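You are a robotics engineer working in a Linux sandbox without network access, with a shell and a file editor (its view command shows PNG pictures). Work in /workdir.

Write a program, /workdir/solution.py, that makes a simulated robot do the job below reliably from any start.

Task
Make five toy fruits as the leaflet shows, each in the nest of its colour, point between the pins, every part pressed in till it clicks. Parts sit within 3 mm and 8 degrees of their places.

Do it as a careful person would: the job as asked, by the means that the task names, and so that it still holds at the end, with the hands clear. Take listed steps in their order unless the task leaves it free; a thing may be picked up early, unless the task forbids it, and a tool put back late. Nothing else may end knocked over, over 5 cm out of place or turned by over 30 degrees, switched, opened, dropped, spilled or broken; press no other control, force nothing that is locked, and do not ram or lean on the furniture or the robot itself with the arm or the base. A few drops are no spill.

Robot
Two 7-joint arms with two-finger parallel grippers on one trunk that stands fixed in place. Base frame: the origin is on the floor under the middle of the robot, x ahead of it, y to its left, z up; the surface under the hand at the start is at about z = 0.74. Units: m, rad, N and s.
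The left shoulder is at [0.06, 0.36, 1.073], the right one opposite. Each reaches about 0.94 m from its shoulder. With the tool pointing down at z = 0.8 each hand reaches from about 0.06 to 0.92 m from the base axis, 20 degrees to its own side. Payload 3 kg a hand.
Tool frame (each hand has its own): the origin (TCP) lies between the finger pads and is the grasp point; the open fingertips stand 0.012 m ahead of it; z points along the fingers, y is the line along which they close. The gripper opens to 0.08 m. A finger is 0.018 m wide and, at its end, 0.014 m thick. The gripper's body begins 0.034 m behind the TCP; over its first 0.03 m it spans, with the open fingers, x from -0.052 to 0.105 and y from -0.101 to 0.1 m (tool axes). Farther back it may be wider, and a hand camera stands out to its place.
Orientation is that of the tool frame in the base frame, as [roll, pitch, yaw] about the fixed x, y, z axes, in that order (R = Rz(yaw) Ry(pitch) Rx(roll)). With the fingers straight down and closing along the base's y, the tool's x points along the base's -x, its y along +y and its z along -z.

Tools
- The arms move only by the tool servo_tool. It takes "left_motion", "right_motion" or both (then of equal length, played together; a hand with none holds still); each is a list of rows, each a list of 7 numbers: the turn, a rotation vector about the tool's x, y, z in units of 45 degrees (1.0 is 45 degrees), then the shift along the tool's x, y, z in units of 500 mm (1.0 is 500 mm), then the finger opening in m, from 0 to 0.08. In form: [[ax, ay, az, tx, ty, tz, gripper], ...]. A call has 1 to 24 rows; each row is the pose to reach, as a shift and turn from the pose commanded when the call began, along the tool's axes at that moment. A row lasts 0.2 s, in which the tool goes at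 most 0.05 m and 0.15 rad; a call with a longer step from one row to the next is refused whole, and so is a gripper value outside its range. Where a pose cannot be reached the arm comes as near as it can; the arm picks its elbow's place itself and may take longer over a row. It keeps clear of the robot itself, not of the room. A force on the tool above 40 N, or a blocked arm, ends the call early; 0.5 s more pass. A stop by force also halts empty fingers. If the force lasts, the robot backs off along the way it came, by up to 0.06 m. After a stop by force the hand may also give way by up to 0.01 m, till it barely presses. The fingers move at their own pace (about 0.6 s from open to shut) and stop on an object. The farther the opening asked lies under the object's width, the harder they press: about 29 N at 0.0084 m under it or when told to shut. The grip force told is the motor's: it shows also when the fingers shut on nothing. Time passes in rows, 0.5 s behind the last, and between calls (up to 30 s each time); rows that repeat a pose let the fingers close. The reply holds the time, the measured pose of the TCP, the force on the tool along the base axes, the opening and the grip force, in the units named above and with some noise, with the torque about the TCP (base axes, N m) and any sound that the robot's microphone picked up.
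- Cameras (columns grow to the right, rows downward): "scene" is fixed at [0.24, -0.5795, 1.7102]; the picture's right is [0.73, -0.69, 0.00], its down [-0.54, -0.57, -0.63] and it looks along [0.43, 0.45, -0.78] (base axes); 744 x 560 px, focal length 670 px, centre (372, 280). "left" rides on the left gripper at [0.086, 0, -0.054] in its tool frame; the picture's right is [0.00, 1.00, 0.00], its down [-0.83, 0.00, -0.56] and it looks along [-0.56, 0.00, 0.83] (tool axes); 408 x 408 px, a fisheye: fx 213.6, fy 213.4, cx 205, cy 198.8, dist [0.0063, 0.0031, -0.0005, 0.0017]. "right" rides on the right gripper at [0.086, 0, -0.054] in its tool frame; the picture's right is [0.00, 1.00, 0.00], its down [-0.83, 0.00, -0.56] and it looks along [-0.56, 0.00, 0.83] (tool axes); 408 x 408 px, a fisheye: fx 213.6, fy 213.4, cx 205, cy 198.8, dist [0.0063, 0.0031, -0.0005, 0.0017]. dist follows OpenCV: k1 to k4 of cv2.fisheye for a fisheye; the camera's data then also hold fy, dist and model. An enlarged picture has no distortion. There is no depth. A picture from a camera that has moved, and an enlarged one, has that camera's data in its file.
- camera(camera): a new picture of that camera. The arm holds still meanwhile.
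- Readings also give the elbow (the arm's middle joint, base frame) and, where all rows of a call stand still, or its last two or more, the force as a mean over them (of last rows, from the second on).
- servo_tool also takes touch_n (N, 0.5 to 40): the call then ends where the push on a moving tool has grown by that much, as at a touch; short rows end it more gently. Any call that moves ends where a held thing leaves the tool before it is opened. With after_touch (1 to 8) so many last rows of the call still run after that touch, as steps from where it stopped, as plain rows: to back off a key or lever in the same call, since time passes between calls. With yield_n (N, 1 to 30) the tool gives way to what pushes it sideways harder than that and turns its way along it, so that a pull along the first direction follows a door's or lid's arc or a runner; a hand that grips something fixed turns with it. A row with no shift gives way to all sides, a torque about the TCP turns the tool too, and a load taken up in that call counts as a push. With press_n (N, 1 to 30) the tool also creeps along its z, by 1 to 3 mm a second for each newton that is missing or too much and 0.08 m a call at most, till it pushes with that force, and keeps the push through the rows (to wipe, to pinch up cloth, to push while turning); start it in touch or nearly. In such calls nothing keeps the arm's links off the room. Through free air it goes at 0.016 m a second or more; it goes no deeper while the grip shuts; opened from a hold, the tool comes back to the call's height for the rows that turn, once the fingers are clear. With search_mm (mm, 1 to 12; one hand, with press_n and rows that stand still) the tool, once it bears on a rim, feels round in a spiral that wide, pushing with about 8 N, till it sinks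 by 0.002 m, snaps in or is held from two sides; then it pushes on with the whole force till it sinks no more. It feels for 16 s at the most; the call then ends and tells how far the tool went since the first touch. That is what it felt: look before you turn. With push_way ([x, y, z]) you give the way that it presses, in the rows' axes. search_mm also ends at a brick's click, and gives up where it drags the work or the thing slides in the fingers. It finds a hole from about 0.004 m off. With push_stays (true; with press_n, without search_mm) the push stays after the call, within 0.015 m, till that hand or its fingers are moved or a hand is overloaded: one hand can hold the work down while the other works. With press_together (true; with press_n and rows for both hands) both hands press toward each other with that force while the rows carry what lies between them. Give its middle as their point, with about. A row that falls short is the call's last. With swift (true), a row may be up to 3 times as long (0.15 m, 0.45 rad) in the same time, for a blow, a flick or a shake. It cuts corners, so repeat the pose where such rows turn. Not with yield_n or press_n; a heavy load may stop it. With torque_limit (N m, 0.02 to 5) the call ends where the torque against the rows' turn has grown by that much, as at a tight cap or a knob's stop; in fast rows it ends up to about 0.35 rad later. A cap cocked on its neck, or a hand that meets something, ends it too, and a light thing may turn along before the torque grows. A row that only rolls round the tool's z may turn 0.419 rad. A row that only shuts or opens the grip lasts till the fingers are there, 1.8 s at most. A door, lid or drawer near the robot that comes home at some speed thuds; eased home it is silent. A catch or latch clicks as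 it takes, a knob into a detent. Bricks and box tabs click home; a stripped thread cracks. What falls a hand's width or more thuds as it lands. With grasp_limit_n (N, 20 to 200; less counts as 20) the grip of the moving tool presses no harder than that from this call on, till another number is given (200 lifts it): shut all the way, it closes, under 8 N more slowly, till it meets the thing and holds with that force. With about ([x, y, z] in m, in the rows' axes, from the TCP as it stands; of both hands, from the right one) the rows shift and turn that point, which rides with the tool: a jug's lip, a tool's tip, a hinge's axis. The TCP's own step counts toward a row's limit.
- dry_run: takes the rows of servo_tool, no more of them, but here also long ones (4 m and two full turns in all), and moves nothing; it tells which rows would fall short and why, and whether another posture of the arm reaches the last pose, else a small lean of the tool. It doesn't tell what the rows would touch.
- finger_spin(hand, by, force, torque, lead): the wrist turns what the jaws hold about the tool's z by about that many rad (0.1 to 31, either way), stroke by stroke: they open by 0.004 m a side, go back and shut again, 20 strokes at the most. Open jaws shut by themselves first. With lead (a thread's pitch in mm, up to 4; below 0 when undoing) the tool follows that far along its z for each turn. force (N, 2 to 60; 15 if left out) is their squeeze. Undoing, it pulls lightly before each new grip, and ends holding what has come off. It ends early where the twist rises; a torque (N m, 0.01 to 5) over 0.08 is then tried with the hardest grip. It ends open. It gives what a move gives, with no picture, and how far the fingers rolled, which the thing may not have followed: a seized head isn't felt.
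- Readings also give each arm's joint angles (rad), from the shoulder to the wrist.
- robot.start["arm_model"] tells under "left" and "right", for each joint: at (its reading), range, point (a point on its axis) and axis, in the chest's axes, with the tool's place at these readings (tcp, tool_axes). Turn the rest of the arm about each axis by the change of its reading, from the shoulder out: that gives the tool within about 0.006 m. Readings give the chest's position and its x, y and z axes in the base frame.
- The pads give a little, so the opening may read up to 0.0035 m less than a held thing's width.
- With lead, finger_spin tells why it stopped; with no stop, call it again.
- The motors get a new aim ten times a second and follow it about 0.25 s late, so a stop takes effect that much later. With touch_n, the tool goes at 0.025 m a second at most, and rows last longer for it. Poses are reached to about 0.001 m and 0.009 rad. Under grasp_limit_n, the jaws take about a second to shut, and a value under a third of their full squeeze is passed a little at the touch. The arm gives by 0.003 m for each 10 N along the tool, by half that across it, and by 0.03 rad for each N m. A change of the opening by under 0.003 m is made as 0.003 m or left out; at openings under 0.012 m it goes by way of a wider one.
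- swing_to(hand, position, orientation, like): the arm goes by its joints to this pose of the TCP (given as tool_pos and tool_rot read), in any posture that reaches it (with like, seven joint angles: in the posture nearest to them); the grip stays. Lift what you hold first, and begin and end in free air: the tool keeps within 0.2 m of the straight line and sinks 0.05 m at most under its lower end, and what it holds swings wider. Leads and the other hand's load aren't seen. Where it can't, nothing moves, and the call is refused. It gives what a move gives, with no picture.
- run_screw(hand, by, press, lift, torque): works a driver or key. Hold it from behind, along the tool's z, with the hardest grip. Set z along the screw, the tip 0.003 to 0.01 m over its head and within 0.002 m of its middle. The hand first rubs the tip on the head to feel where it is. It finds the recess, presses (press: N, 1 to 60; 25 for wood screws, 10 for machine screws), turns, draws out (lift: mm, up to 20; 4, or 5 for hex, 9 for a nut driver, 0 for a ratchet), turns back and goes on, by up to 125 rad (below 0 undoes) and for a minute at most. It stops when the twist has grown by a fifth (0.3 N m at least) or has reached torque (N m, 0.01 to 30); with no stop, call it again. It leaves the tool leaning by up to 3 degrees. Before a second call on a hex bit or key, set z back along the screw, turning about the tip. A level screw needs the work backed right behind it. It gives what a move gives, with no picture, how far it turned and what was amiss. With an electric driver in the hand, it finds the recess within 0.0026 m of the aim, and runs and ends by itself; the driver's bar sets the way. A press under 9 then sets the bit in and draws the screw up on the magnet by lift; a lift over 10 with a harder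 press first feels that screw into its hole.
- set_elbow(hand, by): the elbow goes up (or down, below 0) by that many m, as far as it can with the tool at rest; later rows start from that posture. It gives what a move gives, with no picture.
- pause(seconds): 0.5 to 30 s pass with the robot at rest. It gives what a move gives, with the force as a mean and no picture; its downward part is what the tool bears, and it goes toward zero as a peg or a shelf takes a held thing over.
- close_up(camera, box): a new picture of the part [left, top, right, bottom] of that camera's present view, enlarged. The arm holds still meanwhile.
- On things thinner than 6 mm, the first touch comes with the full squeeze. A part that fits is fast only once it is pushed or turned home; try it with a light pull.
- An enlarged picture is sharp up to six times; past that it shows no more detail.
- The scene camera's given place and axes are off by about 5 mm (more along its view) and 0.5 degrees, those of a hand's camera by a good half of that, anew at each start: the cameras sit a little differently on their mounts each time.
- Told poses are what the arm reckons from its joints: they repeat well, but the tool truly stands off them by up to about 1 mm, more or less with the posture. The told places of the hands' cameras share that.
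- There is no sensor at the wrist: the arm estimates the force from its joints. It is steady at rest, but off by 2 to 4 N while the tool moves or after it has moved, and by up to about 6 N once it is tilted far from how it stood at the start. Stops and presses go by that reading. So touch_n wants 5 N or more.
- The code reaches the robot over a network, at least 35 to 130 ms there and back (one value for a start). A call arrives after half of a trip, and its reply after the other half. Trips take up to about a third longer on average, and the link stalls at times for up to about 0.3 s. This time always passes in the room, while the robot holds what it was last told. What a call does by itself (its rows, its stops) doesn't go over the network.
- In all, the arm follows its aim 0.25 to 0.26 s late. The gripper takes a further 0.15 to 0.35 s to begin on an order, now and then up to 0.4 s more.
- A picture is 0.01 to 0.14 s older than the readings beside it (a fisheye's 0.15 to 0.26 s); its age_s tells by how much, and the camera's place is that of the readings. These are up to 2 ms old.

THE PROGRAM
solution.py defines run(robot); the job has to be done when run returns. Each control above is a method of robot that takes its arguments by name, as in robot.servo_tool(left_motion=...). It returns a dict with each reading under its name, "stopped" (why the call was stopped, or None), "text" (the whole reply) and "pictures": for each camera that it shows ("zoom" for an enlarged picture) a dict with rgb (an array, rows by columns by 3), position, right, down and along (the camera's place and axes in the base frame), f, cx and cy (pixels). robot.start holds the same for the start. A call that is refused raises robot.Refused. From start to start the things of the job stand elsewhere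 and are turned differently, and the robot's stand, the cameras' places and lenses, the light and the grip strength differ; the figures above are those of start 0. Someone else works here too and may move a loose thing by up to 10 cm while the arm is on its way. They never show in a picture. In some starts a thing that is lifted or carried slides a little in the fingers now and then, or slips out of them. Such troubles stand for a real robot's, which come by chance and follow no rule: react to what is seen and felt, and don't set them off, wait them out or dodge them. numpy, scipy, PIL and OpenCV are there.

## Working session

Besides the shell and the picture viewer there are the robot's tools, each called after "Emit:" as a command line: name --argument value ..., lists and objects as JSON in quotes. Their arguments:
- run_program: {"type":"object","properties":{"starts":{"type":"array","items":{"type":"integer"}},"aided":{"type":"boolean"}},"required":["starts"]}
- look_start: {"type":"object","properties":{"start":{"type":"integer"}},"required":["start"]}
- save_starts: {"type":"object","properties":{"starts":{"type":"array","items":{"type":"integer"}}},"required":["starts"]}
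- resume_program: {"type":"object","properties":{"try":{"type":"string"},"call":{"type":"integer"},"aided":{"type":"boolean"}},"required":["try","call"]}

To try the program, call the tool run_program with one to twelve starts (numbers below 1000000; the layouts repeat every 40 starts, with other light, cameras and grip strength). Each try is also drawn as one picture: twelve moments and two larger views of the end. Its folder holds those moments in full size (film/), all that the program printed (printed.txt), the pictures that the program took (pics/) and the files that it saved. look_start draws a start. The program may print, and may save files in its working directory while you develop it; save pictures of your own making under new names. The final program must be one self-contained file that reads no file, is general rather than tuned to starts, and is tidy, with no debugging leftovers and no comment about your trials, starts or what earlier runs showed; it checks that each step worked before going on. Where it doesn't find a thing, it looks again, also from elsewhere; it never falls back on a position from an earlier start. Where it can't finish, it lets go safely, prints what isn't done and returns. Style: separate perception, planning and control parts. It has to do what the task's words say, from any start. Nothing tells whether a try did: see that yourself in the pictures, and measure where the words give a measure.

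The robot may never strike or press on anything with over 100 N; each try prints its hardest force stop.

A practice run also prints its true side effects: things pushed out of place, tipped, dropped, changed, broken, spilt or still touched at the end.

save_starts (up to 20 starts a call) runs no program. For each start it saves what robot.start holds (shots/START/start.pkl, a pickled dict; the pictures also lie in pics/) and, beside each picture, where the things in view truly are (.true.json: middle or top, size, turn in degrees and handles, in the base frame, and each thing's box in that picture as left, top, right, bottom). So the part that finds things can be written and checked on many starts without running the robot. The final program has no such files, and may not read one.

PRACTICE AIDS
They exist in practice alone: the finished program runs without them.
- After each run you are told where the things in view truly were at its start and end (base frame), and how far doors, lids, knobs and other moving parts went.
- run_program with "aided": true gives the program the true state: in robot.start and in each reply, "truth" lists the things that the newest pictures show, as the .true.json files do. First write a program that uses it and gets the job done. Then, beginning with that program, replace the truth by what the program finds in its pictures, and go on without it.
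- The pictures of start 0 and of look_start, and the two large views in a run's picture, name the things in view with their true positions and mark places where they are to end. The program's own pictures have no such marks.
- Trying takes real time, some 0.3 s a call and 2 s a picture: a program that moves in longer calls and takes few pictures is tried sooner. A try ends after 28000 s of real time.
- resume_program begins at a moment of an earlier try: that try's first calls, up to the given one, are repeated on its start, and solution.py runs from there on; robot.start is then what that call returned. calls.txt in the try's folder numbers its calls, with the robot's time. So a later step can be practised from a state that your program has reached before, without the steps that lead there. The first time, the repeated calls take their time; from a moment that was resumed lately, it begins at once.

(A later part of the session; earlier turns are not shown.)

```bash
cd /workdir && cat src/p3*.py src/p4*.py
```

```text
# ---------------------------------------------------------------------------------------
# Planning
# ---------------------------------------------------------------------------------------

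KINDS = ("back", "sprig", "face")


@dataclass(eq=False)
class Part:
    kind: str
    colour: str
    pose: np.ndarray = None         # where it was last seen or left
    missing: bool = True            # has to be looked for
    stray: bool = False             # has to be looked at from several sides
    hidden: bool = False            # lies as expected, though a single picture did not show that
    pressed: bool = False           # pressed in vain since it was last laid down
    seated: bool = False

    def __str__(self):
        return "sprig" if self.kind == "sprig" else f"{self.colour} {self.kind} shell"

    def cloud(self):
        return transform(self.pose, SHAPES[self.kind].sparse)


@dataclass(eq=False)
class Nest:
    colour: str
    offset: float
    parts: dict                     # those that have clicked home, by kind


@dataclass
class Slab:
    """A flat, rectangular thing on the table; a tray's rim stands higher than its floor."""
    pose: np.ndarray
    size: tuple
    floor: float
    rim: float

    def covers(self, point):
        return np.all(np.abs(transform(inverse(self.pose), point)[:2]) < np.array(self.size) / 2)

    def cloud(self):
        xs, ys = (np.linspace(-0.5, 0.5, int(length / 0.006)) * length for length in self.size)
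        return transform(self.pose, np.vstack([grid(xs, ys[[0, -1]], [self.rim]), grid(xs[[0, -1]], ys, [self.rim]),
                                               grid(xs[::2], ys[::2], [self.floor - 3 * MM])]))


def slab_under(kind, poses):
    """The tray, rest or board on which the five parts of a kind are laid out."""
    middle, sides, yaw = cv2.minAreaRect(np.float32([pose[:2, 3] / MM for pose in poses]))
    pose = shift(middle[0] * MM, middle[1] * MM, TABLE_Z) @ turn("z", yaw + 90 * (sides[0] < sides[1]))
    return Slab(pose, *HOLDER_SLABS[kind])


class World:
    """What is known of the table and the things on it."""

    def __init__(self):
        self.jig = None
        self.leaflet = None
        self.nests = []
        self.layout = []            # kinds and poses of the parts as they were laid out
        self.holders = []           # the slabs on which they lay
        self.parts = [Part(kind, colour) for colour in FRUIT_COLOURS for kind in ("back", "face")]
        self.parts += [Part("sprig", "leaf") for _ in FRUIT_COLOURS]

    def loose(self, colour):
        return [part for part in self.parts if part.colour == colour and not part.seated]

    def placed(self, without=()):
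        """The parts whose places are known."""
        return [part for part in self.parts if not part.missing and part not in without]

    def note_layout(self):
        """Remember where the holders stand, and order the parts from left to right."""
        self.layout = [(part.kind, part.pose) for part in self.placed()]
        for kind in KINDS:
            poses = [part.pose for part in self.placed() if part.kind == kind]
            if len(poses) == len(FRUIT_COLOURS):
                self.holders.append(slab_under(kind, poses))
        self.parts.sort(key=lambda part: np.inf if part.missing else -part.pose[1, 3])

    def part_for(self, kind, nest):
        alike = [part for part in self.parts if part.kind == kind and part.colour in ("leaf", nest.colour)]
        return alike[self.nests.index(nest) if kind == "sprig" else 0]

    def label(self, nest):
        return self.jig @ shift(y=nest.offset)

    def seat(self, kind, nest):
        if kind == "back":
            return self.label(nest) @ NEST_FROM_LABEL
        return nest.parts["back"].pose @ SEAT_ON_BACK[kind]

    def on_its_back(self, part):
        """Whether a face shell lies on its back shell, against which its notches don't show."""
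        return any(other.colour == part.colour and distance(other.pose, part.pose) < 0.01
                   for other in self.placed([part]))

    def slabs(self):
        plate = [] if self.jig is None else [Slab(self.jig @ shift(0.036, 0, -0.012), *JIG_SLAB)]
        return self.holders + plate

    def floor(self, point):
        """Height of the table or of the slab under a point."""
        return TABLE_Z + max((slab.floor for slab in self.slabs() if slab.covers(point)), default=0)

    def lookalikes(self, colour, parts, margin):
        """Point clouds of what could be mistaken for a part of a colour: labels, prints, given parts."""
        clouds = [transform(self.label(nest), LABEL_CORNERS * MM)
                  for nest in self.nests if nest.colour == colour]
        clouds += [part.cloud() for part in parts if part.colour == colour]
        clouds = [cloud + margin * unit(cloud - cloud.mean(0)) for cloud in clouds]
        if self.leaflet is not None:
            prints = LEAFLET_POINTS[LEAFLET_POINTS[:, 2] > 0.03]
            clouds.append(transform(self.leaflet @ turn("y", LEAFLET_LEAN), prints))
        return clouds

    def assign(self, colour, sightings):
        """Match what was seen of a colour with its loose parts; those that have moved are strays."""
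        parts = self.loose(colour)
        costs = np.array([[0.08 * (part.kind != kind) - 0.01 * fit.quality
                           + (0.1 if part.pose is None else min(distance(part.pose, fit.pose), 0.1))
                           for kind, fit in sightings] for part in parts])
        matches = dict(zip(*linear_sum_assignment(costs.reshape(len(parts), len(sightings)))))
        for index, part in enumerate(parts):
            if index not in matches:
                part.missing = True
                continue
            kind, fit = sightings[matches[index]]
            pose = fit.pose if part.kind == kind else fit.pose @ turn("x", 180)
            if part.missing or distance(part.pose, pose) > 8 * MM or angle(part.pose, pose) > 20:
                part.stray = part.pose is not None or part.kind != kind or fit.quality < GOOD_FIT
                part.pose, part.missing = pose, False

    def obstacles(self, without=()):
        """A point cloud of everything that the hand should not touch, the table apart."""
        clouds = [thing.cloud() for thing in self.placed(without) + self.slabs()]
        clouds += [transform(pose, HOLDER_POINTS[kind]) for kind, pose in self.layout]
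        if self.jig is not None:
            clouds.append(transform(self.jig, JIG_POINTS))
        if self.leaflet is not None:
            clouds.append(transform(self.leaflet @ turn("y", LEAFLET_LEAN), LEAFLET_POINTS))
        return np.vstack(clouds + [np.zeros((1, 3))])


def jig_points():
    ring = np.radians(np.arange(0, 360, 15))
    nest = np.vstack([np.c_[17 * np.cos(ring), 17 * np.sin(ring), np.full(len(ring), -9)],
                      grid([19.6], [-10.5, 10.5], [-2])]) * MM
    return np.vstack([transform(shift(y=offset) @ NEST_FROM_LABEL, nest) for offset in LABEL_OFFSETS])


JIG_POINTS = jig_points()
JIG_SLAB = (0.09, 0.32), 0.012, 0.012
HOLDER_SLABS = {"back": ((0.21, 0.15), 0.004, 0.014), "sprig": ((0.3, 0.044), 0.008, 0.008),
                "face": ((0.2, 0.13), 0.009, 0.009)}
HOLDER_POINTS = {"back": np.zeros((0, 3)), "face": grid([0], [0], [0, 0.006, 0.012]),
                 "sprig": grid([-0.01, 0, 0.01], [-0.01, 0, 0.01], [-0.0035])}
LEAFLET_POINTS = grid([-0.005], np.linspace(-0.56, 0.56, 25) * LEAFLET_SIZE[0],
                      np.linspace(0, LEAFLET_SIZE[1], 16))


def hand_boxes(opening):
    """Fingers, body, camera and wrist as boxes (pose, half sizes) in the tool's frame."""
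    boxes = [(shift(0, 0, -0.067), (0.030, 0.104, 0.036)),
             (shift(-0.038, 0, -0.075), (0.017, 0.025, 0.032)),
             (CAMERA_MOUNT @ shift(z=-0.014), (0.025, 0.025, 0.018)),
             (shift(0, 0, -0.2), (0.055, 0.055, 0.11))]
    for side in (-1, 1):
        boxes += [(shift(0, side * (opening / 2 + 0.007), 0.003), (0.0085, 0.007, 0.009)),
                  (shift(0, side * (opening / 2 + 0.011), -0.007) @ turn("x", side * 27)
                   @ shift(z=-0.012), (0.0105, 0.0045, 0.014))]
    return boxes


def clearance(tool, opening, obstacles):
    """The least gap between the hand and the obstacles or the table."""
    gaps = []
    for pose, half in hand_boxes(opening):
        pose = tool @ pose
        outside = np.abs(transform(inverse(pose), obstacles)) - half
        gaps.append(np.min(np.linalg.norm(np.maximum(outside, 0), axis=1)
                           + np.minimum(outside.max(1), 0)))
        gaps.append(pose[2, 3] - np.abs(pose[2, :3]) @ half - TABLE_Z + 3 * MM)
    return min(gaps)


class Arm:
    """The reach of one arm and the range of its last joint, from the robot's own model."""

    def __init__(self, start, side):
        model = start["arm_model"][side]
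        chest = rigid(start["chest position"], np.array(start["chest axes"]).T)
        joints = transform(chest, np.array(model["point"]))
        tool = chest @ rigid(model["tcp"], np.array(model["tool_axes"]).T)
        self.side = side
        self.shoulder = joints[1]
        self.length = np.linalg.norm(joints[3] - joints[1]) + np.linalg.norm(joints[5] - joints[3])
        wrist = transform(inverse(tool), joints[5])
        self.wrist_aside, self.wrist_back = np.hypot(*wrist[:2]), wrist[2]
        sense = np.sign(model["axis"][6][2])
        self.middle_yaw = (heading(tool @ HAND_DOWN) - self.bearing(tool)
                           + sense * np.degrees(np.mean(model["range"][6]) - model["at"][6]))
        self.yaw_range = np.degrees(np.ptp(model["range"][6])) / 2 - 10

    def bearing(self, tool):
        x, y, _ = tool[:3, 3] - self.shoulder
        return np.degrees(np.arctan2(y, x))

    def easiest_yaw(self, tool):
        """The middle of the wrist's range; a tool that lies nearly level is turned by the forearm."""
        return self.bearing(tool) + self.middle_yaw if tool_lean(tool) < 65 else 0

    def yaw(self, tool):
        """The tool's turn about the vertical, unwound the way the wrist has to make it."""
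        x, y, z, w = Rotation.from_matrix((tool @ HAND_DOWN)[:3, :3]).as_quat()
        middle = self.easiest_yaw(tool)
        return middle + (np.degrees(2 * np.arctan2(z, w)) - middle + 180) % 360 - 180

    def reserve(self, tool):
        """How much farther the arm could stretch; below 0 if it cannot take the pose."""
        if abs(self.yaw(tool) - self.easiest_yaw(tool)) > self.yaw_range:
            return -1.0
        x, y, z = transform(inverse(tool), self.shoulder)
        return self.length - np.hypot(np.hypot(x, y) - self.wrist_aside, z - self.wrist_back)

    def between(self, start, end):
        """Poses from start to end, a row apart, easing in and out."""
        yaws = self.yaw(start), self.yaw(end)
        first, last = (turn("z", -yaw) @ pose for yaw, pose in zip(yaws, (start, end)))
        swing = rotation_vector(inverse(first) @ last)
        rows = max(distance(start, end) / 0.03, (abs(yaws[1] - yaws[0]) + np.linalg.norm(swing)) / 5.4)
        shares = np.linspace(0, 1, int(rows) + 2)[1:]
        return [rigid(start[:3, 3] + s * (end - start)[:3, 3],
                      (turn("z", yaws[0] + s * (yaws[1] - yaws[0])) @ first
                       @ twist(np.r_[0, 0, 0, s * swing]))[:3, :3])
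                for s in shares ** 2 * (3 - 2 * shares)]


TRAVEL_Z = TABLE_Z + 0.09
LOOK_DISTANCE = 0.058


def look_pose(tool, point):
    """The tool, turned as given, stood back so that its camera sees a point past the fingers."""
    return rigid(point, tool[:3, :3]) @ shift(z=-LOOK_DISTANCE)


def plan_looks(arm, point, obstacles):
    """Up to three poses that show a point from different sides, and how good a set they are."""
    bearing = arm.bearing(rigid(point))
    options = []
    for yaw, tilt in grid(np.arange(-140, 141, 20), [0, 15, 30, 45]):
        tool = turn("z", bearing) @ turn("y", -tilt) @ turn("z", yaw) @ HAND_DOWN
        tool = look_pose(tool, point) @ shift(z=-0.015)
        sight = unit((tool @ CAMERA_MOUNT)[:3, 3] - point)
        if sight[2] > 0.5 and arm.reserve(tool) > 5 * MM and clearance(tool, 0.08, obstacles) > 0.012:
            options.append((tool, sight, 0.002 * (tilt + 0.5 * abs(yaw))))
    best = (-np.inf, [])
    for chosen in itertools.combinations(options, min(3, len(options))):
        tools, sights, costs = zip(*chosen) if chosen else ((), (), ())
        apart = min((np.linalg.norm(a - b) for a, b in itertools.combinations(sights, 2)), default=-1)
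        if min(apart, 0.7) - sum(costs) > best[0]:
            best = (min(apart, 0.7) - sum(costs), sorted(tools, key=arm.yaw))
    return best


def route(arm, start, end, opening, obstacles):
    """Corners of a way over the things on the table, drawn back from whatever is in the way."""
    if distance(start, end) < 0.02 and angle(start, end) < 15:
        return [end]
    best = (-np.inf, None)
    for back, extra in sorted(itertools.product((0, 0.05, 0.1, 0.2), (0, 0.03, 0.07)), key=sum):
        over = [shift(z=max(0, TRAVEL_Z + extra - pose[2, 3])) @ pose for pose in (start, end)]
        corners = [start, over[0], shift(-back) @ over[0], shift(-back) @ over[1], over[1], end]
        corners = [b for a, b in zip(corners, corners[1:]) if not np.allclose(a, b)]
        poses = [pose for a, b in zip([start] + corners, corners) for pose in arm.between(a, b)
                 if min(distance(pose, start), distance(pose, end)) > 0.015
                 or min(angle(pose, start), angle(pose, end)) > 10]
        gap = min((min(clearance(pose, opening, obstacles), 3 * arm.reserve(pose) + 0.01)
                   for pose in poses), default=1)
        if gap > 0.012:
            return corners
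        best = max(best, (gap, corners), key=lambda entry: entry[0])
    return best[1]


@dataclass(frozen=True, eq=False)
class Hold:
    """A way to grip a part: across its width, the pads bearing on a line through a point."""
    point: np.ndarray
    depth: float                    # where that line lies along the fingers, from the TCP
    width: float
    azimuths: tuple                 # turns about the part's z at which the pads still fit


def point_hold(azimuth):
    """A hold between the point of a shell and its round side."""
    x, y, _ = transform(turn("z", -azimuth), np.array([23.2 * MM, 0, 0]))
    width = SHELL_RADIUS + abs(y)
    return Hold(shift(x / 2, y - np.sign(y) * width / 2), 6.5 * MM, width, (azimuth,))


SHELL_AZIMUTHS = (0, -12, 12, -22, 22, -42, 42)
DEEP_HOLD = Hold(shift(), 6.5 * MM, 2 * SHELL_RADIUS, SHELL_AZIMUTHS)
TIP_HOLD = Hold(shift(z=MM), 10 * MM, 2 * SHELL_RADIUS, SHELL_AZIMUTHS)
LEAF_HOLD = Hold(shift(-10 * MM, 0, 0.5 * MM), 4.3 * MM, 39.7 * MM, (0,))
ROOT_HOLD = Hold(shift(0.5 * MM, 0, 0.5 * MM), 4.3 * MM, 39 * MM, (0,))
FORK_HOLD = Hold(shift(0, 2 * MM), 4.3 * MM, 22 * MM, (-90,))
# Holds that only serve to fetch a part out of a tight spot.
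POINT_HOLDS = [point_hold(azimuth) for azimuth in (-66, 66, 90)]
< truncated lines 317-337 >
...ol, grid([-0.008, 0.008], [-0.03, 0.03], [FINGERTIP]))
        shallowest = FINGERTIP - 0.5 * MM - self.hold.depth
        return tool @ shift(z=-np.clip(floor + 0.7 * MM - tips[:, 2].min(), 0, shallowest))

    def resemblance(self, other):
        if self.hold is not other.hold or abs(self.azimuth - other.azimuth) > 15:
            return 0
        posture = (self.side, self.flipped) == (other.side, other.flipped)
        return 1 + (posture and abs(self.pitch - other.pitch) < 8)


@dataclass
class Transfer:
    grasp: Grasp
    target: str                     # "seat", "table" or "other hand"
    goal: np.ndarray                # of the part
    cost: float


def reach_cost(arm, tool):
    reserve = arm.reserve(tool)
    return np.inf if reserve < 2 * MM else max(0, 0.02 - reserve) / MM * 2.5


def best_opening(tool, width, obstacles):
    """The opening that shares the room fairly between a part and its neighbours, and that room."""
    openings = width + np.array([9, 7, 5, 3.5]) * MM
    rooms = [min((opening - width) / 2, clearance(tool, opening, obstacles)) for opening in openings]
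    return openings[np.argmax(rooms)], max(rooms)


def crowding_cost(tool, width, obstacles):
    gap = min(clearance(tool, width + 4 * MM, obstacles),
              clearance(tool @ shift(z=-LOOK_DISTANCE), 0.06, obstacles))
    return np.inf if gap < -4 * MM else max(0, 2.5 * MM - gap) / MM * 15


def free_place(world, part):
    """A place on the bare table in front of the jig."""
    others = [pose for _, pose in world.layout] + [other.pose for other in world.placed([part])]
    places = [world.jig @ shift(x, y) for x, y in grid([-0.1, -0.14, -0.18], np.linspace(-0.1, 0.2, 7))]
    return min(places, key=lambda place: abs(place[1, 3]) + 0.5 * distance(place, world.jig)
               + 10 * max(0, 0.13 - min((distance(place, pose) for pose in others), default=1)))


def rest_poses(world, part):
    """Poses in which a part can lie on the bare table, either way up, with their costs."""
    place = free_place(world, part)
    rests = []
    for yaw, roll in grid(np.arange(-150, 181, 30), [0, 180]):
        pose = place @ turn("z", yaw) @ turn("x", roll)
        pose[2, 3] += TABLE_Z - transform(pose, SHAPES[part.kind].coarse)[:, 2].min()
        rests.append((abs(yaw) / 6 + roll, pose))
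    return rests


def laying_cost(arm, tool):
    return reach_cost(arm, tool) + 0.2 * tool_lean(tool) if tool_lean(tool) < 55 else np.inf


def plan_rest(world, arm, part, grip):
    """The pose in which a held part is best laid on the table."""
    options = [(cost + laying_cost(arm, pose @ inverse(grip)), pose) for cost, pose in rest_poses(world, part)
               if clearance(pose @ inverse(grip), 0.05, np.zeros((1, 3))) > -5 * MM]
    upright_hand = rigid(free_place(world, part)[:3, 3], (HAND_DOWN @ grip)[:3, :3])
    return min(options + [(1000, upright_hand)], key=lambda entry: entry[0])[1]


def plan_handover(world, arms, part, grasp):
    """The other hand's grasp on a held part, from its far side, and the part's pose as they meet."""
    side = next(side for side in arms if side != grasp.side)
    hold, azimuth = HANDOVERS[grasp.hold, grasp.azimuth]
    pitch = 0 if abs(grasp.pitch) > 90 else 180
    place = shift(free_place(world, part)[0, 3], 0, TABLE_Z + 0.15)
    facing = turn("x", pitch - 90 * np.sign(arms[side].shoulder[1]))
    options = []
    for roll, flipped in itertools.product(range(0, 360, 10), (False, True)):
        taker, meeting = Grasp(side, hold, azimuth, pitch, flipped), place @ facing @ turn("z", roll)
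        cameras = [each.tool(meeting)[:3, 0] @ unit(np.array([-1, 0, 1])) for each in (grasp, taker)]
        options.append((min(cameras), taker, meeting))
    return max(options, key=lambda entry: entry[0])[1:]


def grasps(arms, part, floor):
    """Every grasp that comes at a part from above."""
    if part.kind == "sprig":
        lies_flat = (part.pose @ LEAF_HOLD.point)[2, 3] < floor + 7 * MM
        holds = [ROOT_HOLD if lies_flat else LEAF_HOLD] + SINGLE_LEAF_HOLDS
    else:
        holds = [DEEP_HOLD] + POINT_HOLDS + [TIP_HOLD] * (part.kind == "face")
    for hold in holds:
        for azimuth, pitch in itertools.product(hold.azimuths, range(-180, 180, 5)):
            if lean(part.pose @ turn("z", azimuth) @ turn("y", pitch)) < 53:
                for side, flipped in itertools.product(arms, (False, True)):
                    yield Grasp(side, hold, azimuth, pitch, flipped)


def picking_cost(arm, part, grasp, tool):
    cost = reach_cost(arm, tool) + 0.4 * tool_lean(tool) + 0.3 * abs(grasp.azimuth) + 60 * abs(tool[2, 1])
    if grasp.hold is ROOT_HOLD:
        # Flat leaves are caught by the pads' lower corners: the fingers point toward the stalk.
        cost += 200 * abs(tool[:2, 2] @ unit(part.pose[:2, 0]) - 0.31)
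    return cost


def plan_transfer(world, arms, part, nest, active, failed):
    """The cheapest next move for a part: to its seat, to the table for a new grip, or to the other
    hand, which turns it over."""
    floor = world.floor(part.pose[:3, 3])
    seat = world.seat(part.kind, nest)
    rests = rest_poses(world, part)
    rested = distance(part.pose, rests[0][1]) < 0.04
    options = []
    for grasp in grasps(arms, part, floor):
        arm = arms[grasp.side]
        pick = grasp.tool(part.pose, floor)
        cost = (picking_cost(arm, part, grasp, pick) + 4 * (grasp.side != active)
                + 25 * sum(map(grasp.resemblance, failed)))
        if cost == np.inf:
            continue
        from_part = inverse(part.pose) @ pick
        covers_back = part.kind == "face" and grasp.hold is DEEP_HOLD
        if abs(grasp.azimuth) < 25 and abs(grasp.pitch) <= 40 and not covers_back:
            tool = seat @ from_part
            seating = reach_cost(arm, tool) + 0.8 * tool_lean(tool) + 12 * grasp.flipped
            options.append((Transfer(grasp, "seat", seat, cost + seating), pick))
        if abs(grasp.pitch) >= 155 and (grasp.hold, grasp.azimuth) in HANDOVERS:
            options.append((Transfer(grasp, "other hand", None, cost + 120), pick))
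        for rest_cost, pose in rests:
            if pose[2, :3] @ from_part[:3, 2] < -0.55:
                idle = rested and abs(lean(pose) - lean(part.pose)) < 20
                resting = rest_cost + laying_cost(arm, pose @ from_part) + (200 if idle else 45)
                options.append((Transfer(grasp, "table", pose, cost + resting), pick))

    beneath = list(nest.parts.values())
    at_pick = world.obstacles([part] + (beneath if lies_near(part, seat) else []))
    at_goal = world.obstacles([part] + beneath)
    best, least, crowding = None, np.inf, {}
    for option, pick in sorted(options, key=lambda entry: entry[0].cost):
        if option.cost >= least:
            break
        width = option.grasp.hold.width
        if option.grasp not in crowding:
            crowding[option.grasp] = crowding_cost(pick, width, at_pick)
        option.cost += crowding[option.grasp]
        if option.cost < least and option.goal is not None:
            option.cost += crowding_cost(option.goal @ inverse(part.pose) @ pick, width, at_goal)
        if option.cost < least:
            best, least = option, option.cost
    return best


def agree(pose, other):
    return distance(pose, other) < 3 * MM and angle(pose, other) < 6


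def lies_near(part, seat):
    return distance(part.pose, seat) < 6 * MM and angle(part.pose, seat) < 20


def lies_in_place(part, seat):
    """Whether a loose part lies on its seat so well that a push will take it home."""
    off = inverse(seat) @ part.pose
    x, y, z = off[:3, 3] / MM
    return np.hypot(x, y) < 2.2 and -2.5 < z < 4 and lean(off) < 7 and abs(heading(off)) < 3.5


# ---------------------------------------------------------------------------------------
# Control
# ---------------------------------------------------------------------------------------

EMPTY_GRIP = 1.5 * MM
ELBOW_UP = [0, 0, 0, 2, 0, 1, 0]


class Trouble(Exception):
    """A step did not work out; the job looks again and tries anew."""


class Link:
    """Calls to the robot, with its latest readings and a count of the joints that were heard to close."""

    def __init__(self, robot):
        self.robot = robot
        self.readings = robot.start
        self.clicks = 0

    def call(self, name, **arguments):
        try:
            reply = getattr(self.robot, name)(**arguments)
        except self.robot.Refused as refusal:
            raise Trouble(f"{name} was refused: {refusal}") from refusal
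        if "left_tool_pos" in reply:
            self.readings = reply
        sounds = " ".join(line for line in reply["text"].splitlines() if line.startswith("heard"))
        self.clicks += sounds.count("snap") + sounds.count("click") - sounds.count("pop")
        return reply


class Hand:
    """One gripper with its camera."""

    def __init__(self, link, side):
        self.link, self.side = link, side
        self.arm = Arm(link.robot.start, side)
        self.jaws = float(np.clip(self.opening, 0, 0.08))
        self.mount = CAMERA_MOUNT
        self.white = np.ones(3, np.float32)
        self.load = None                # the part that it holds
        self.grasp = None               # how that part was taken
        self.grip = None                # its pose in the tool's frame

    @property
    def pose(self):
        readings = self.link.readings
        return rigid(readings[self.side + "_tool_pos"],
                     Rotation.from_euler("xyz", readings[self.side + "_tool_rot"]).as_matrix())

    @property
    def opening(self):
        return self.link.readings[self.side + "_opening"]

    @property
    def twisted(self):
        """Whether the elbow has wandered to the side, which costs the wrist its range."""
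        return abs(self.link.readings[self.side + "_joint angles"][2]) > 0.9

    def untwist(self):
        readings = self.link.readings
        self.link.call("swing_to", hand=self.side, position=readings[self.side + "_tool_pos"],
                       orientation=readings[self.side + "_tool_rot"], like=ELBOW_UP)

    def play(self, steps, **options):
        """Play rows given as poses in the tool's present frame; return why they stopped, if so."""
        rows = [[*map(float, np.r_[rotation_vector(step) / 45, step[:3, 3] / 0.5]), self.jaws]
                for step in steps]
        stopped = self.link.call("servo_tool", **{self.side + "_motion": rows}, **options)["stopped"]
        if self.load is not None and self.opening < EMPTY_GRIP:
            raise Trouble(f"the {self.load} slipped out of the fingers")
        return stopped

    def follow(self, poses):
        poses = poses + poses[-1:] * 2
        for first in range(0, len(poses), 16):
            here = inverse(self.pose)
            stopped = self.play([here @ pose for pose in poses[first:first + 16]])
            if stopped:
                raise Trouble(f"the {self.side} arm {stopped}")

    def move(self, *corners, exact=False):
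        """Go by straight lines; an exact move then takes out what the arm fell short by."""
        legs = zip((self.pose,) + corners, corners)
        self.follow([pose for start, end in legs for pose in self.arm.between(start, end)])
        goal = corners[-1]
        for _ in range(2):
            if distance(self.pose, goal) > (0.35 * MM if exact else 5 * MM):
                self.follow(self.arm.between(self.pose, goal))
        if distance(self.pose, goal) > (2.5 * MM if exact else 20 * MM):
            raise Trouble(f"the {self.side} arm fell short")

    def feel_toward(self, goal, force=7):
        """Go ever more slowly toward a pose until it is reached; return whether the hand touched."""
        step = inverse(self.pose) @ goal
        way = np.r_[step[:3, 3] / MM, rotation_vector(step)]
        shares = 1 - np.linspace(1, 0, 21)[1:] ** 2.2
        return bool(self.play([twist(share * way) for share in shares], touch_n=force))

    def rise(self, height):
        self.move(shift(z=height) @ self.pose)

    def back_off(self, length):
        self.move(self.pose @ shift(z=-length))

    def set_jaws(self, opening):
        if opening != self.jaws:
            self.jaws = float(min(opening, 0.08))
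            self.play([np.eye(4)] * 3)

    def take(self, part, pose, grasp):
        """Shut the fingers on a part that lies at pose."""
        grip, width = inverse(self.pose) @ pose, grasp.hold.width
        self.set_jaws(0.0)
        if not -6 * MM < self.opening - width < 3 * MM:
            self.set_jaws(width + 7 * MM)
            raise Trouble(f"the fingers missed the {part}")
        self.load, self.grasp, self.grip = part, grasp, grip

    def release(self, gap=7 * MM):
        """Open the fingers a little; return the part that they held."""
        part, self.load = self.load, None
        self.set_jaws(self.opening + gap)
        return part

    def push_down(self):
        """Push straight down, harder and harder until something clicks; return whether it did."""
        clicks = self.link.clicks
        for force in (16, 23, 30):
            if self.link.clicks <= clicks:
                down = [float(-component) for component in self.pose[2, :3]]
                self.play([np.eye(4)] * 10, press_n=force, push_way=down)
        self.rise(0.035)
        return self.link.clicks > clicks

    def look(self, point, radius):
        """An enlarged picture of what lies within a radius of a point."""
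        camera = self.pose @ self.mount
        lens = self.link.robot.start["pictures"][self.side]
        size = np.array(lens["rgb"].shape[1::-1])
        local = transform(inverse(camera), point)
        off_axis = np.arctan2(np.hypot(*local[:2]), local[2])
        middle = unit(local[:2]) * off_axis * lens["f"] + [lens["cx"], lens["cy"]]
        half = np.clip(np.arctan(radius / np.linalg.norm(local)) * lens["f"], 30, 140)
        middle = np.clip(middle, half, size - half)
        box = [int(round(value)) for value in (*(middle - half), *(middle + half))]
        picture = self.link.call("close_up", camera=self.side, box=box)["pictures"]["zoom"]
        fingers = [transform(self.pose, cloud) for cloud in finger_clouds(self.opening)]
        return View(picture, camera, self.white).without(fingers)

    def calibrate(self):
        """Learn the camera's tint and, from the pads that it sees, its true place on the hand."""
        picture = self.link.call("camera", camera=self.side)["pictures"][self.side]
        self.white = white_balance(picture["rgb"][40:230, 60:350])
        views = [self.look(transform(self.pose, np.array([0, side * (self.opening / 2 + 0.005), 0.003])),
                           0.02) for side in (-1, 1)]
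        for view in views:
            view.pose, view.blind = CAMERA_MOUNT, 0 * view.blind
        fit = calibrate_mount(views, self.opening)
        if fit.quality > 0.6:
            self.mount = fit.pose
        return fit.quality > 0.6
```

```bash
cd /workdir && cat src/p5*.py
```

```text
ATTEMPTS = 16
# Places from which the table is searched, group by group.
VANTAGES = [[(0.58, -0.3, 1.0), (0.58, 0.15, 1.0)]]
VANTAGES += [[(x, y, 0.94)] for x in (0.68, 0.48) for y in (-0.1, -0.42, 0.25)]
# Where on a lying part the fingertips press, and how far apart they stand for it.
FINGERTIP_PRESS = {"back": (shift(z=0.8 * MM), 0.018), "sprig": (shift(4.4 * MM, 0, 3.3 * MM), 0.0),
                   "face": (shift(z=16.8 * MM), 0.0)}


class Job:
    def __init__(self, robot):
        self.link = Link(robot)
        self.hands = {side: Hand(self.link, side) for side in ("left", "right")}
        self.arms = {side: hand.arm for side, hand in self.hands.items()}
        self.world = World()
        self.active = None

    # Moving about

    def travel(self, hand, goal):
        obstacles = self.world.obstacles([each.load for each in self.hands.values()])
        hand.move(*route(hand.arm, hand.pose, goal, hand.opening, obstacles))

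    def park(self, hand):
        home = shift(0.42, 1.25 * hand.arm.shoulder[1], 1.0) @ HAND_DOWN
        if distance(hand.pose, home) > 0.03:
            self.travel(hand, home)
        if hand.twisted:
            hand.untwist()

    def take_hand(self, side):
        """Give one hand the table, with the other out of its way."""
        for hand in self.hands.values():
            if hand.side != side or (hand.twisted and hand.load is None):
                self.park(hand)
        self.active = side
        return self.hands[side]

    def nearest_hand(self, tool):
        """The hand that takes a pose with ease, the one at work if it can."""
        return self.take_hand(max(self.arms, key=lambda side: min(self.arms[side].reserve(tool), 0.02)
                                  + 0.01 * (side == self.active)))

    # Finding things

    def scan(self, place):
        """Pictures of the table round a place, from above it."""
        hand = self.take_hand("left" if place[1] > 0 else "right")
        hand.set_jaws(0.08)
        self.travel(hand, shift(*place) @ HAND_DOWN)
        camera = (hand.pose @ hand.mount)[:3, 3]
        tiles = camera + grid([0.12, 0.75], [-0.58, 0, 0.58], [-1]) * (camera[2] - PART_Z)
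        return hand, [hand.look(tile, 0.45 * np.linalg.norm(tile - camera)) for tile in tiles]

    def calibrate_cameras(self):
        for hand in self.hands.values():
            hand.set_jaws(0.08)
            self.park(hand)
        for side, hand in self.hands.items():
            for x in (0.42, 0.34, 0.5):
                self.travel(hand, shift(x, 0.7 * hand.arm.shoulder[1], 0.92) @ HAND_DOWN)
                if hand.calibrate():
                    break
            else:
                raise Trouble(f"the {side} camera does not show the finger pads")

    def locate_leaflet(self):
        hand = self.take_hand("right")
        target = np.array([0.92, -0.1, TABLE_Z + 0.08])
        views = []
        for y in (0.02, -0.26):
            yaw = np.degrees(np.arctan2(target[1] - y, 0.42))
            self.travel(hand, shift(0.52, y, 1.02) @ turn("z", yaw) @ turn("y", -28) @ HAND_DOWN)
            views.append(hand.look(target, 0.4))
        fit = find_leaflet(views)
        if fit.quality > 0.15:
            self.world.leaflet = fit.pose

    def locate_jig(self):
        for place in itertools.chain(*VANTAGES):
            guess = rough_jig(self.scan(place)[1])
            above = shift(*np.clip(guess[:2, 3], -0.45, 0.68), 0.95) @ HAND_DOWN
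            hand = self.nearest_hand(above)
            self.travel(hand, above)
            view = hand.look(guess[:3, 3], 0.19)
            fit = fit_jig(view, guess, 6)
            colours = label_colours(view, fit.pose)
            if fit.quality > FAIR_FIT and len(set(colours)) == len(colours):
                self.world.jig = fit.pose
                self.world.nests = [Nest(*pair, {}) for pair in zip(colours, LABEL_OFFSETS)]
                return
        raise Trouble("the jig was not found")

    def glimpse(self, place, sightings, patches):
        """Scan from a place; add the parts that lie level to sightings, other colour to patches."""
        world = self.world
        hand, views = self.scan(place)
        for colour, seen in sightings.items():
            seated = [part for part in world.parts if part.seated]
            hidden = world.lookalikes(colour, seated, 4 * MM)
            tried = []
            for spot in (spot for view in views for spot in coloured_spots(view.without(hidden), colour)):
                known = tried + [fit.pose[:3, 3] for _, fit in seen]
                if not on_table(spot) or any(np.linalg.norm(spot - other) < 0.022 for other in known):
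                    continue
                tried.append(spot)
                kind, fit = identify(hand.look(spot, 0.045).without(hidden), colour, spot)
                if fit.quality < GOOD_FIT or not on_table(fit.pose[:3, 3]):
                    patches[colour].append((fit.quality, spot))
                elif all(distance(fit.pose, other.pose) > 0.012 for _, other in seen):
                    seen.append((kind, fit))

    def survey(self, needed):
        """Find the loose parts anew, from more and more places until the needed ones are there."""
        world = self.world
        sightings = {colour: [] for colour in COLOURS if world.loose(colour)}
        inspected = []
        for places in VANTAGES:
            patches = {colour: [] for colour in sightings}
            for place in places:
                self.glimpse(place, sightings, patches)
            for colour, seen in sightings.items():
                world.assign(colour, seen)
            for part in needed:
                for _, spot in sorted(patches[part.colour], key=lambda entry: -entry[0])[:3]:
                    known = inspected + [(other.colour, other.pose[:3, 3]) for other in world.placed()]
                    if part.missing and not any(colour == part.colour and np.linalg.norm(spot - place) < 0.02
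                                                for colour, place in known):
                        inspected.append((part.colour, spot))
                        self.inspect(part, spot)
                        if not part.missing:
                            sightings[part.colour].append((part.kind, Fit(part.pose, 1.0)))
            if not any(part.missing for part in needed):
                return

    def look_at(self, hand, part, point, radius):
        """A picture for measuring a part, blind to other things of its colour."""
        hidden = self.world.lookalikes(part.colour, self.world.placed([part]), 1.5 * MM)
        return hand.look(point, radius).without(hidden)

    def inspect(self, part, spot):
        """Measure a part that may lie in any way near a spot, looking from several sides."""
        obstacles = self.world.obstacles()
        looks = {side: plan_looks(arm, spot, obstacles) for side, arm in self.arms.items()}
        hand = self.take_hand(max(looks, key=lambda side: looks[side][0] + 0.1 * (side == self.active)))
        hand.set_jaws(0.08)
        views = []
        for tool in looks[hand.side][1]:
            self.travel(hand, tool)
            views.append(self.look_at(hand, part, spot, 0.05))
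        fit = find_tumbled(views, part.kind, part.colour, spot) if views else Fit(None, 0.0)
        found = fit.quality >= FAIR_FIT
        part.hidden = found and not part.missing and agree(fit.pose, part.pose)
        part.missing, part.stray = not found, False
        if found:
            part.pose = fit.pose

    def confirm(self, hand, part):
        """Measure a loose part anew from close by; it is a stray unless it lies much as expected."""
        view = self.look_at(hand, part, part.pose[:3, 3], 0.038)
        fit = find_part([view], part.kind, part.colour, around(part.pose, [0], [-20, 20]), 0.02,
                        spread=(4, 4, 4, 2, 2, 10))
        if part.kind == "face" and lean(fit.pose) < 20 and self.world.on_its_back(part):
            fit.pose = align_groove(view, fit.pose)
        clear = fit.quality >= (FAIR_FIT if agree(fit.pose, part.pose) else GOOD_FIT)
        if clear:
            part.pose = fit.pose
        part.stray, part.hidden = not (clear or part.hidden), False
        return not part.stray

    def measure_seat(self, hand, kind, nest, tool):
        """Measure a seat from close by with the hand that is to use it, turned as it will be."""
        world = self.world
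        if kind == "back":
            label = world.label(nest)[:3, 3]
            self.travel(hand, look_pose(tool, label + [0, 0, 0.01]))
            fit = fit_jig(hand.look(label, 0.07), world.jig, 2)
            if fit.quality > 0.45:
                world.jig = fit.pose
        else:
            back = nest.parts["back"]
            self.travel(hand, look_pose(tool, back.pose[:3, 3]))
            fit = fit_outline([hand.look(back.pose[:3, 3], 0.032)], SHAPES["back"], back.colour, back.pose,
                              np.array([2, 2, 0.5, 0.3, 0.3, 3]), visible=lambda points: points[:, 2] > -4 * MM)
            if fit.quality > 0.5:
                back.pose = fit.pose
        return world.seat(kind, nest)

    def check_grip(self, hand, strict=True):
        """Measure how the held part sits in the fingers; if strict, only a small slide will do."""
        part, guess = hand.load, hand.pose @ hand.grip
        fit = find_held(self.look_at(hand, part, guess[:3, 3], 0.03), part.kind, part.colour, guess)
        slide = max(distance(fit.pose, guess) / (2 * MM), angle(fit.pose, guess) / 4) if strict else 0
        if slide > 3 or fit.quality < (FAIR_FIT if slide < 1 else GOOD_FIT):
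            raise Trouble(f"the {part} has shifted in the fingers")
        hand.grip = inverse(hand.pose) @ fit.pose

    # Handling parts

    def pick(self, hand, part, grasp):
        """Grip and lift a part; return False if it lies too differently for the planned grasp."""
        world = self.world
        planned = part.pose
        hand.set_jaws(0.06)
        self.travel(hand, look_pose(grasp.tool(planned), planned[:3, 3]))
        if not self.confirm(hand, part) or distance(part.pose, planned) > 0.01 or angle(part.pose, planned) > 12:
            return False
        for other in world.placed([part]):
            if not other.seated and distance(other.pose, part.pose) < 0.075:
                self.confirm(hand, other)
        tool = grasp.tool(part.pose, world.floor(part.pose[:3, 3]) - 2 * MM)
        hand.set_jaws(best_opening(tool, grasp.hold.width, world.obstacles([part]))[0])
        hand.move(tool @ shift(z=-0.028), exact=True)
        hand.feel_toward(tool)
        if (inverse(hand.pose) @ grasp.tool(part.pose))[2, 3] + grasp.hold.depth > FINGERTIP + 2.5 * MM:
            raise Trouble(f"the fingers met something beside the {part}")
        hand.take(part, part.pose, grasp)
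        part.pressed = False
        hand.rise(0.035)
        return True

    def stand_back(self, hand, part, pose):
        """Leave a part that was let go at pose, and measure how it has come to lie."""
        part.pose = pose
        hand.move(look_pose(hand.pose, pose[:3, 3]))
        hand.set_jaws(0.06)
        if not self.confirm(hand, part) and part.kind == "sprig":
            hand.set_jaws(0.0)
            if hand.opening >= EMPTY_GRIP:
                # A leaf has wedged itself into a pad; the other hand can pull it out.
                hand.load = part
                self.hand_over(hand)

    def set_down(self, hand, goal=None):
        """Lay the held part on the table, by touch."""
        if goal is None:
            goal = plan_rest(self.world, hand.arm, hand.load, hand.grip)
        tool = goal @ inverse(hand.grip)
        self.travel(hand, shift(z=0.03) @ tool)
        hand.feel_toward(shift(z=-3 * MM) @ tool, force=6)
        self.stand_back(hand, hand.release(), goal)

    def hand_over(self, giver):
        """Pass the held part to the other hand, which lays it down turned over."""
        part = giver.load
        taking, meeting = plan_handover(self.world, self.arms, part, giver.grasp)
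        taker = self.hands[taking.side]
        taker.set_jaws(taking.hold.width + 0.012)
        self.travel(giver, meeting @ inverse(giver.grip))
        self.travel(taker, taking.tool(meeting) @ shift(z=-0.08))
        self.check_grip(giver, strict=False)
        pose = giver.pose @ giver.grip
        taker.move(taking.tool(pose) @ shift(z=-0.028), exact=True)
        if taker.feel_toward(taking.tool(pose)):
            raise Trouble(f"the hands touched while passing the {part}")
        taker.take(part, pose, taking)
        giver.release(gap=0.08)
        giver.feel_toward(giver.pose @ shift(z=-0.025), force=20)
        giver.back_off(0.06)
        self.set_down(self.take_hand(taker.side))

    def place(self, hand, nest):
        """Lay the held part on its seat, without pressing it."""
        part = hand.load
        seat = self.measure_seat(hand, part.kind, nest, self.world.seat(part.kind, nest) @ inverse(hand.grip))
        self.check_grip(hand)
        tool = seat @ inverse(hand.grip)
        clicks = self.link.clicks
        hand.move(shift(z=0.03) @ tool)
        for height in (6 * MM, 1 * MM):
            hand.move(shift(z=height) @ tool, exact=True)
        self.stand_back(hand, hand.release(), seat)
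        part.seated = self.link.clicks > clicks and not part.stray and lies_in_place(part, seat)

    def press_home(self, part, seat):
        """Press a part that lies on its seat with the fingertips, if a last look finds it in place."""
        hand = self.nearest_hand(seat @ HAND_DOWN)
        hand.set_jaws(0.06)
        self.travel(hand, look_pose(seat @ HAND_DOWN, seat[:3, 3]))
        if self.confirm(hand, part) and lies_in_place(part, seat):
            part.pressed = part.stray = True
            if self.press(hand, part, seat):
                part.pose, part.seated, part.stray = seat, True, False

    def press(self, hand, part, seat):
        touch, opening = FINGERTIP_PRESS[part.kind]
        tool = rigid((part.pose @ touch)[:3, 3], seat[:3, :3]) @ HAND_DOWN @ shift(z=-FINGERTIP)
        hand.set_jaws(opening)
        self.travel(hand, shift(z=0.03) @ tool)
        hand.move(shift(z=4 * MM) @ tool, exact=True)
        return hand.push_down()

    def transfer(self, part, nest, failed):
        """Take a part one move nearer to its seat; grasps that don't work are added to failed."""
        plan = plan_transfer(self.world, self.arms, part, nest, self.active, failed)
        if plan is None:
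            part.stray = True
            raise Trouble(f"neither hand can take the {part}")
        hand = self.take_hand(plan.grasp.side)
        failed.append(plan.grasp)
        if not self.pick(hand, part, plan.grasp):
            failed.pop()
            return
        failed.clear()
        if plan.target == "seat":
            self.place(hand, nest)
        elif plan.target == "table":
            self.set_down(hand, plan.goal)
        else:
            self.hand_over(hand)

    def clear_hands(self):
        """After trouble: draw the hands back, and lay down or give up what they hold."""
        self.link.call("pause", seconds=1.5)
        for hand in sorted(self.hands.values(), key=lambda hand: hand.load is not None):
            part = hand.load
            if part is not None and hand.opening >= EMPTY_GRIP:
                self.set_down(self.take_hand(hand.side))
                continue
            if part is not None:
                part.pose, part.missing, hand.load = hand.pose @ hand.grip, True, None
            if hand.pose[2, 3] < TRAVEL_Z - 0.02 or tool_lean(hand.pose) > 60:
                hand.back_off(0.04)

    def recover(self):
        for _ in range(3):
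            try:
                return self.clear_hands()
            except Trouble as trouble:
                print(f"While recovering: {trouble}")
        for hand in self.hands.values():
            if hand.load is not None:
                hand.load.missing = True
                hand.release()

    # The job

    def locate(self, part):
        """Look for a part if its place is in doubt; return whether it is known."""
        for _ in range(3):
            if part.stray and not part.missing:
                self.inspect(part, part.pose[:3, 3])
            if part.missing:
                self.survey([part])
            if part.missing or not part.stray:
                break
        return not part.missing

    def assemble(self, kind, nest):
        """Get one part clicked home, trying in other ways where a step fails."""
        part, failed = self.world.part_for(kind, nest), []
        for _ in range(ATTEMPTS):
            try:
                if not self.locate(part):
                    print(f"The {kind} of the {nest.colour} fruit was not found.")
                    return
                seat = self.world.seat(kind, nest)
                if lies_in_place(part, seat) and not part.pressed:
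                    self.press_home(part, seat)
                else:
                    self.transfer(part, nest, failed)
            except Trouble as trouble:
                print(f"{nest.colour} fruit: {trouble}")
                self.recover()
            if part.seated:
                nest.parts[kind] = part
                return

    def work(self):
        world = self.world
        self.calibrate_cameras()
        self.locate_leaflet()
        self.locate_jig()
        self.survey(world.parts)
        world.note_layout()
        for batch in (world.nests[:1], world.nests[1:]):
            for step, kind in enumerate(KINDS):
                for nest in batch:
                    if len(nest.parts) == step:
                        self.assemble(kind, nest)
        self.secure()

    def secure(self):
        """Press the finished fruits again for as long as a part that popped loose has not clicked back."""
        for nest in self.world.nests:
            if self.link.clicks < sum(part.seated for part in self.world.parts) and "face" in nest.parts:
                face = nest.parts["face"]
                self.press(self.nearest_hand(face.pose @ HAND_DOWN), face, face.pose)

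    def finish(self):
        undone = [f"{nest.colour} {kind}" for nest in self.world.nests for kind in KINDS
                  if kind not in nest.parts]
        if self.world.nests:
            print("Not done: " + ", ".join(undone) if undone else "All five fruits are made.")
        for hand in self.hands.values():
            self.park(hand)


def run(robot):
    job = Job(robot)
    for stage in (job.work, job.finish):
        try:
            stage()
        except Trouble as trouble:
            print(f"Not done: {trouble}")
            job.recover()
```

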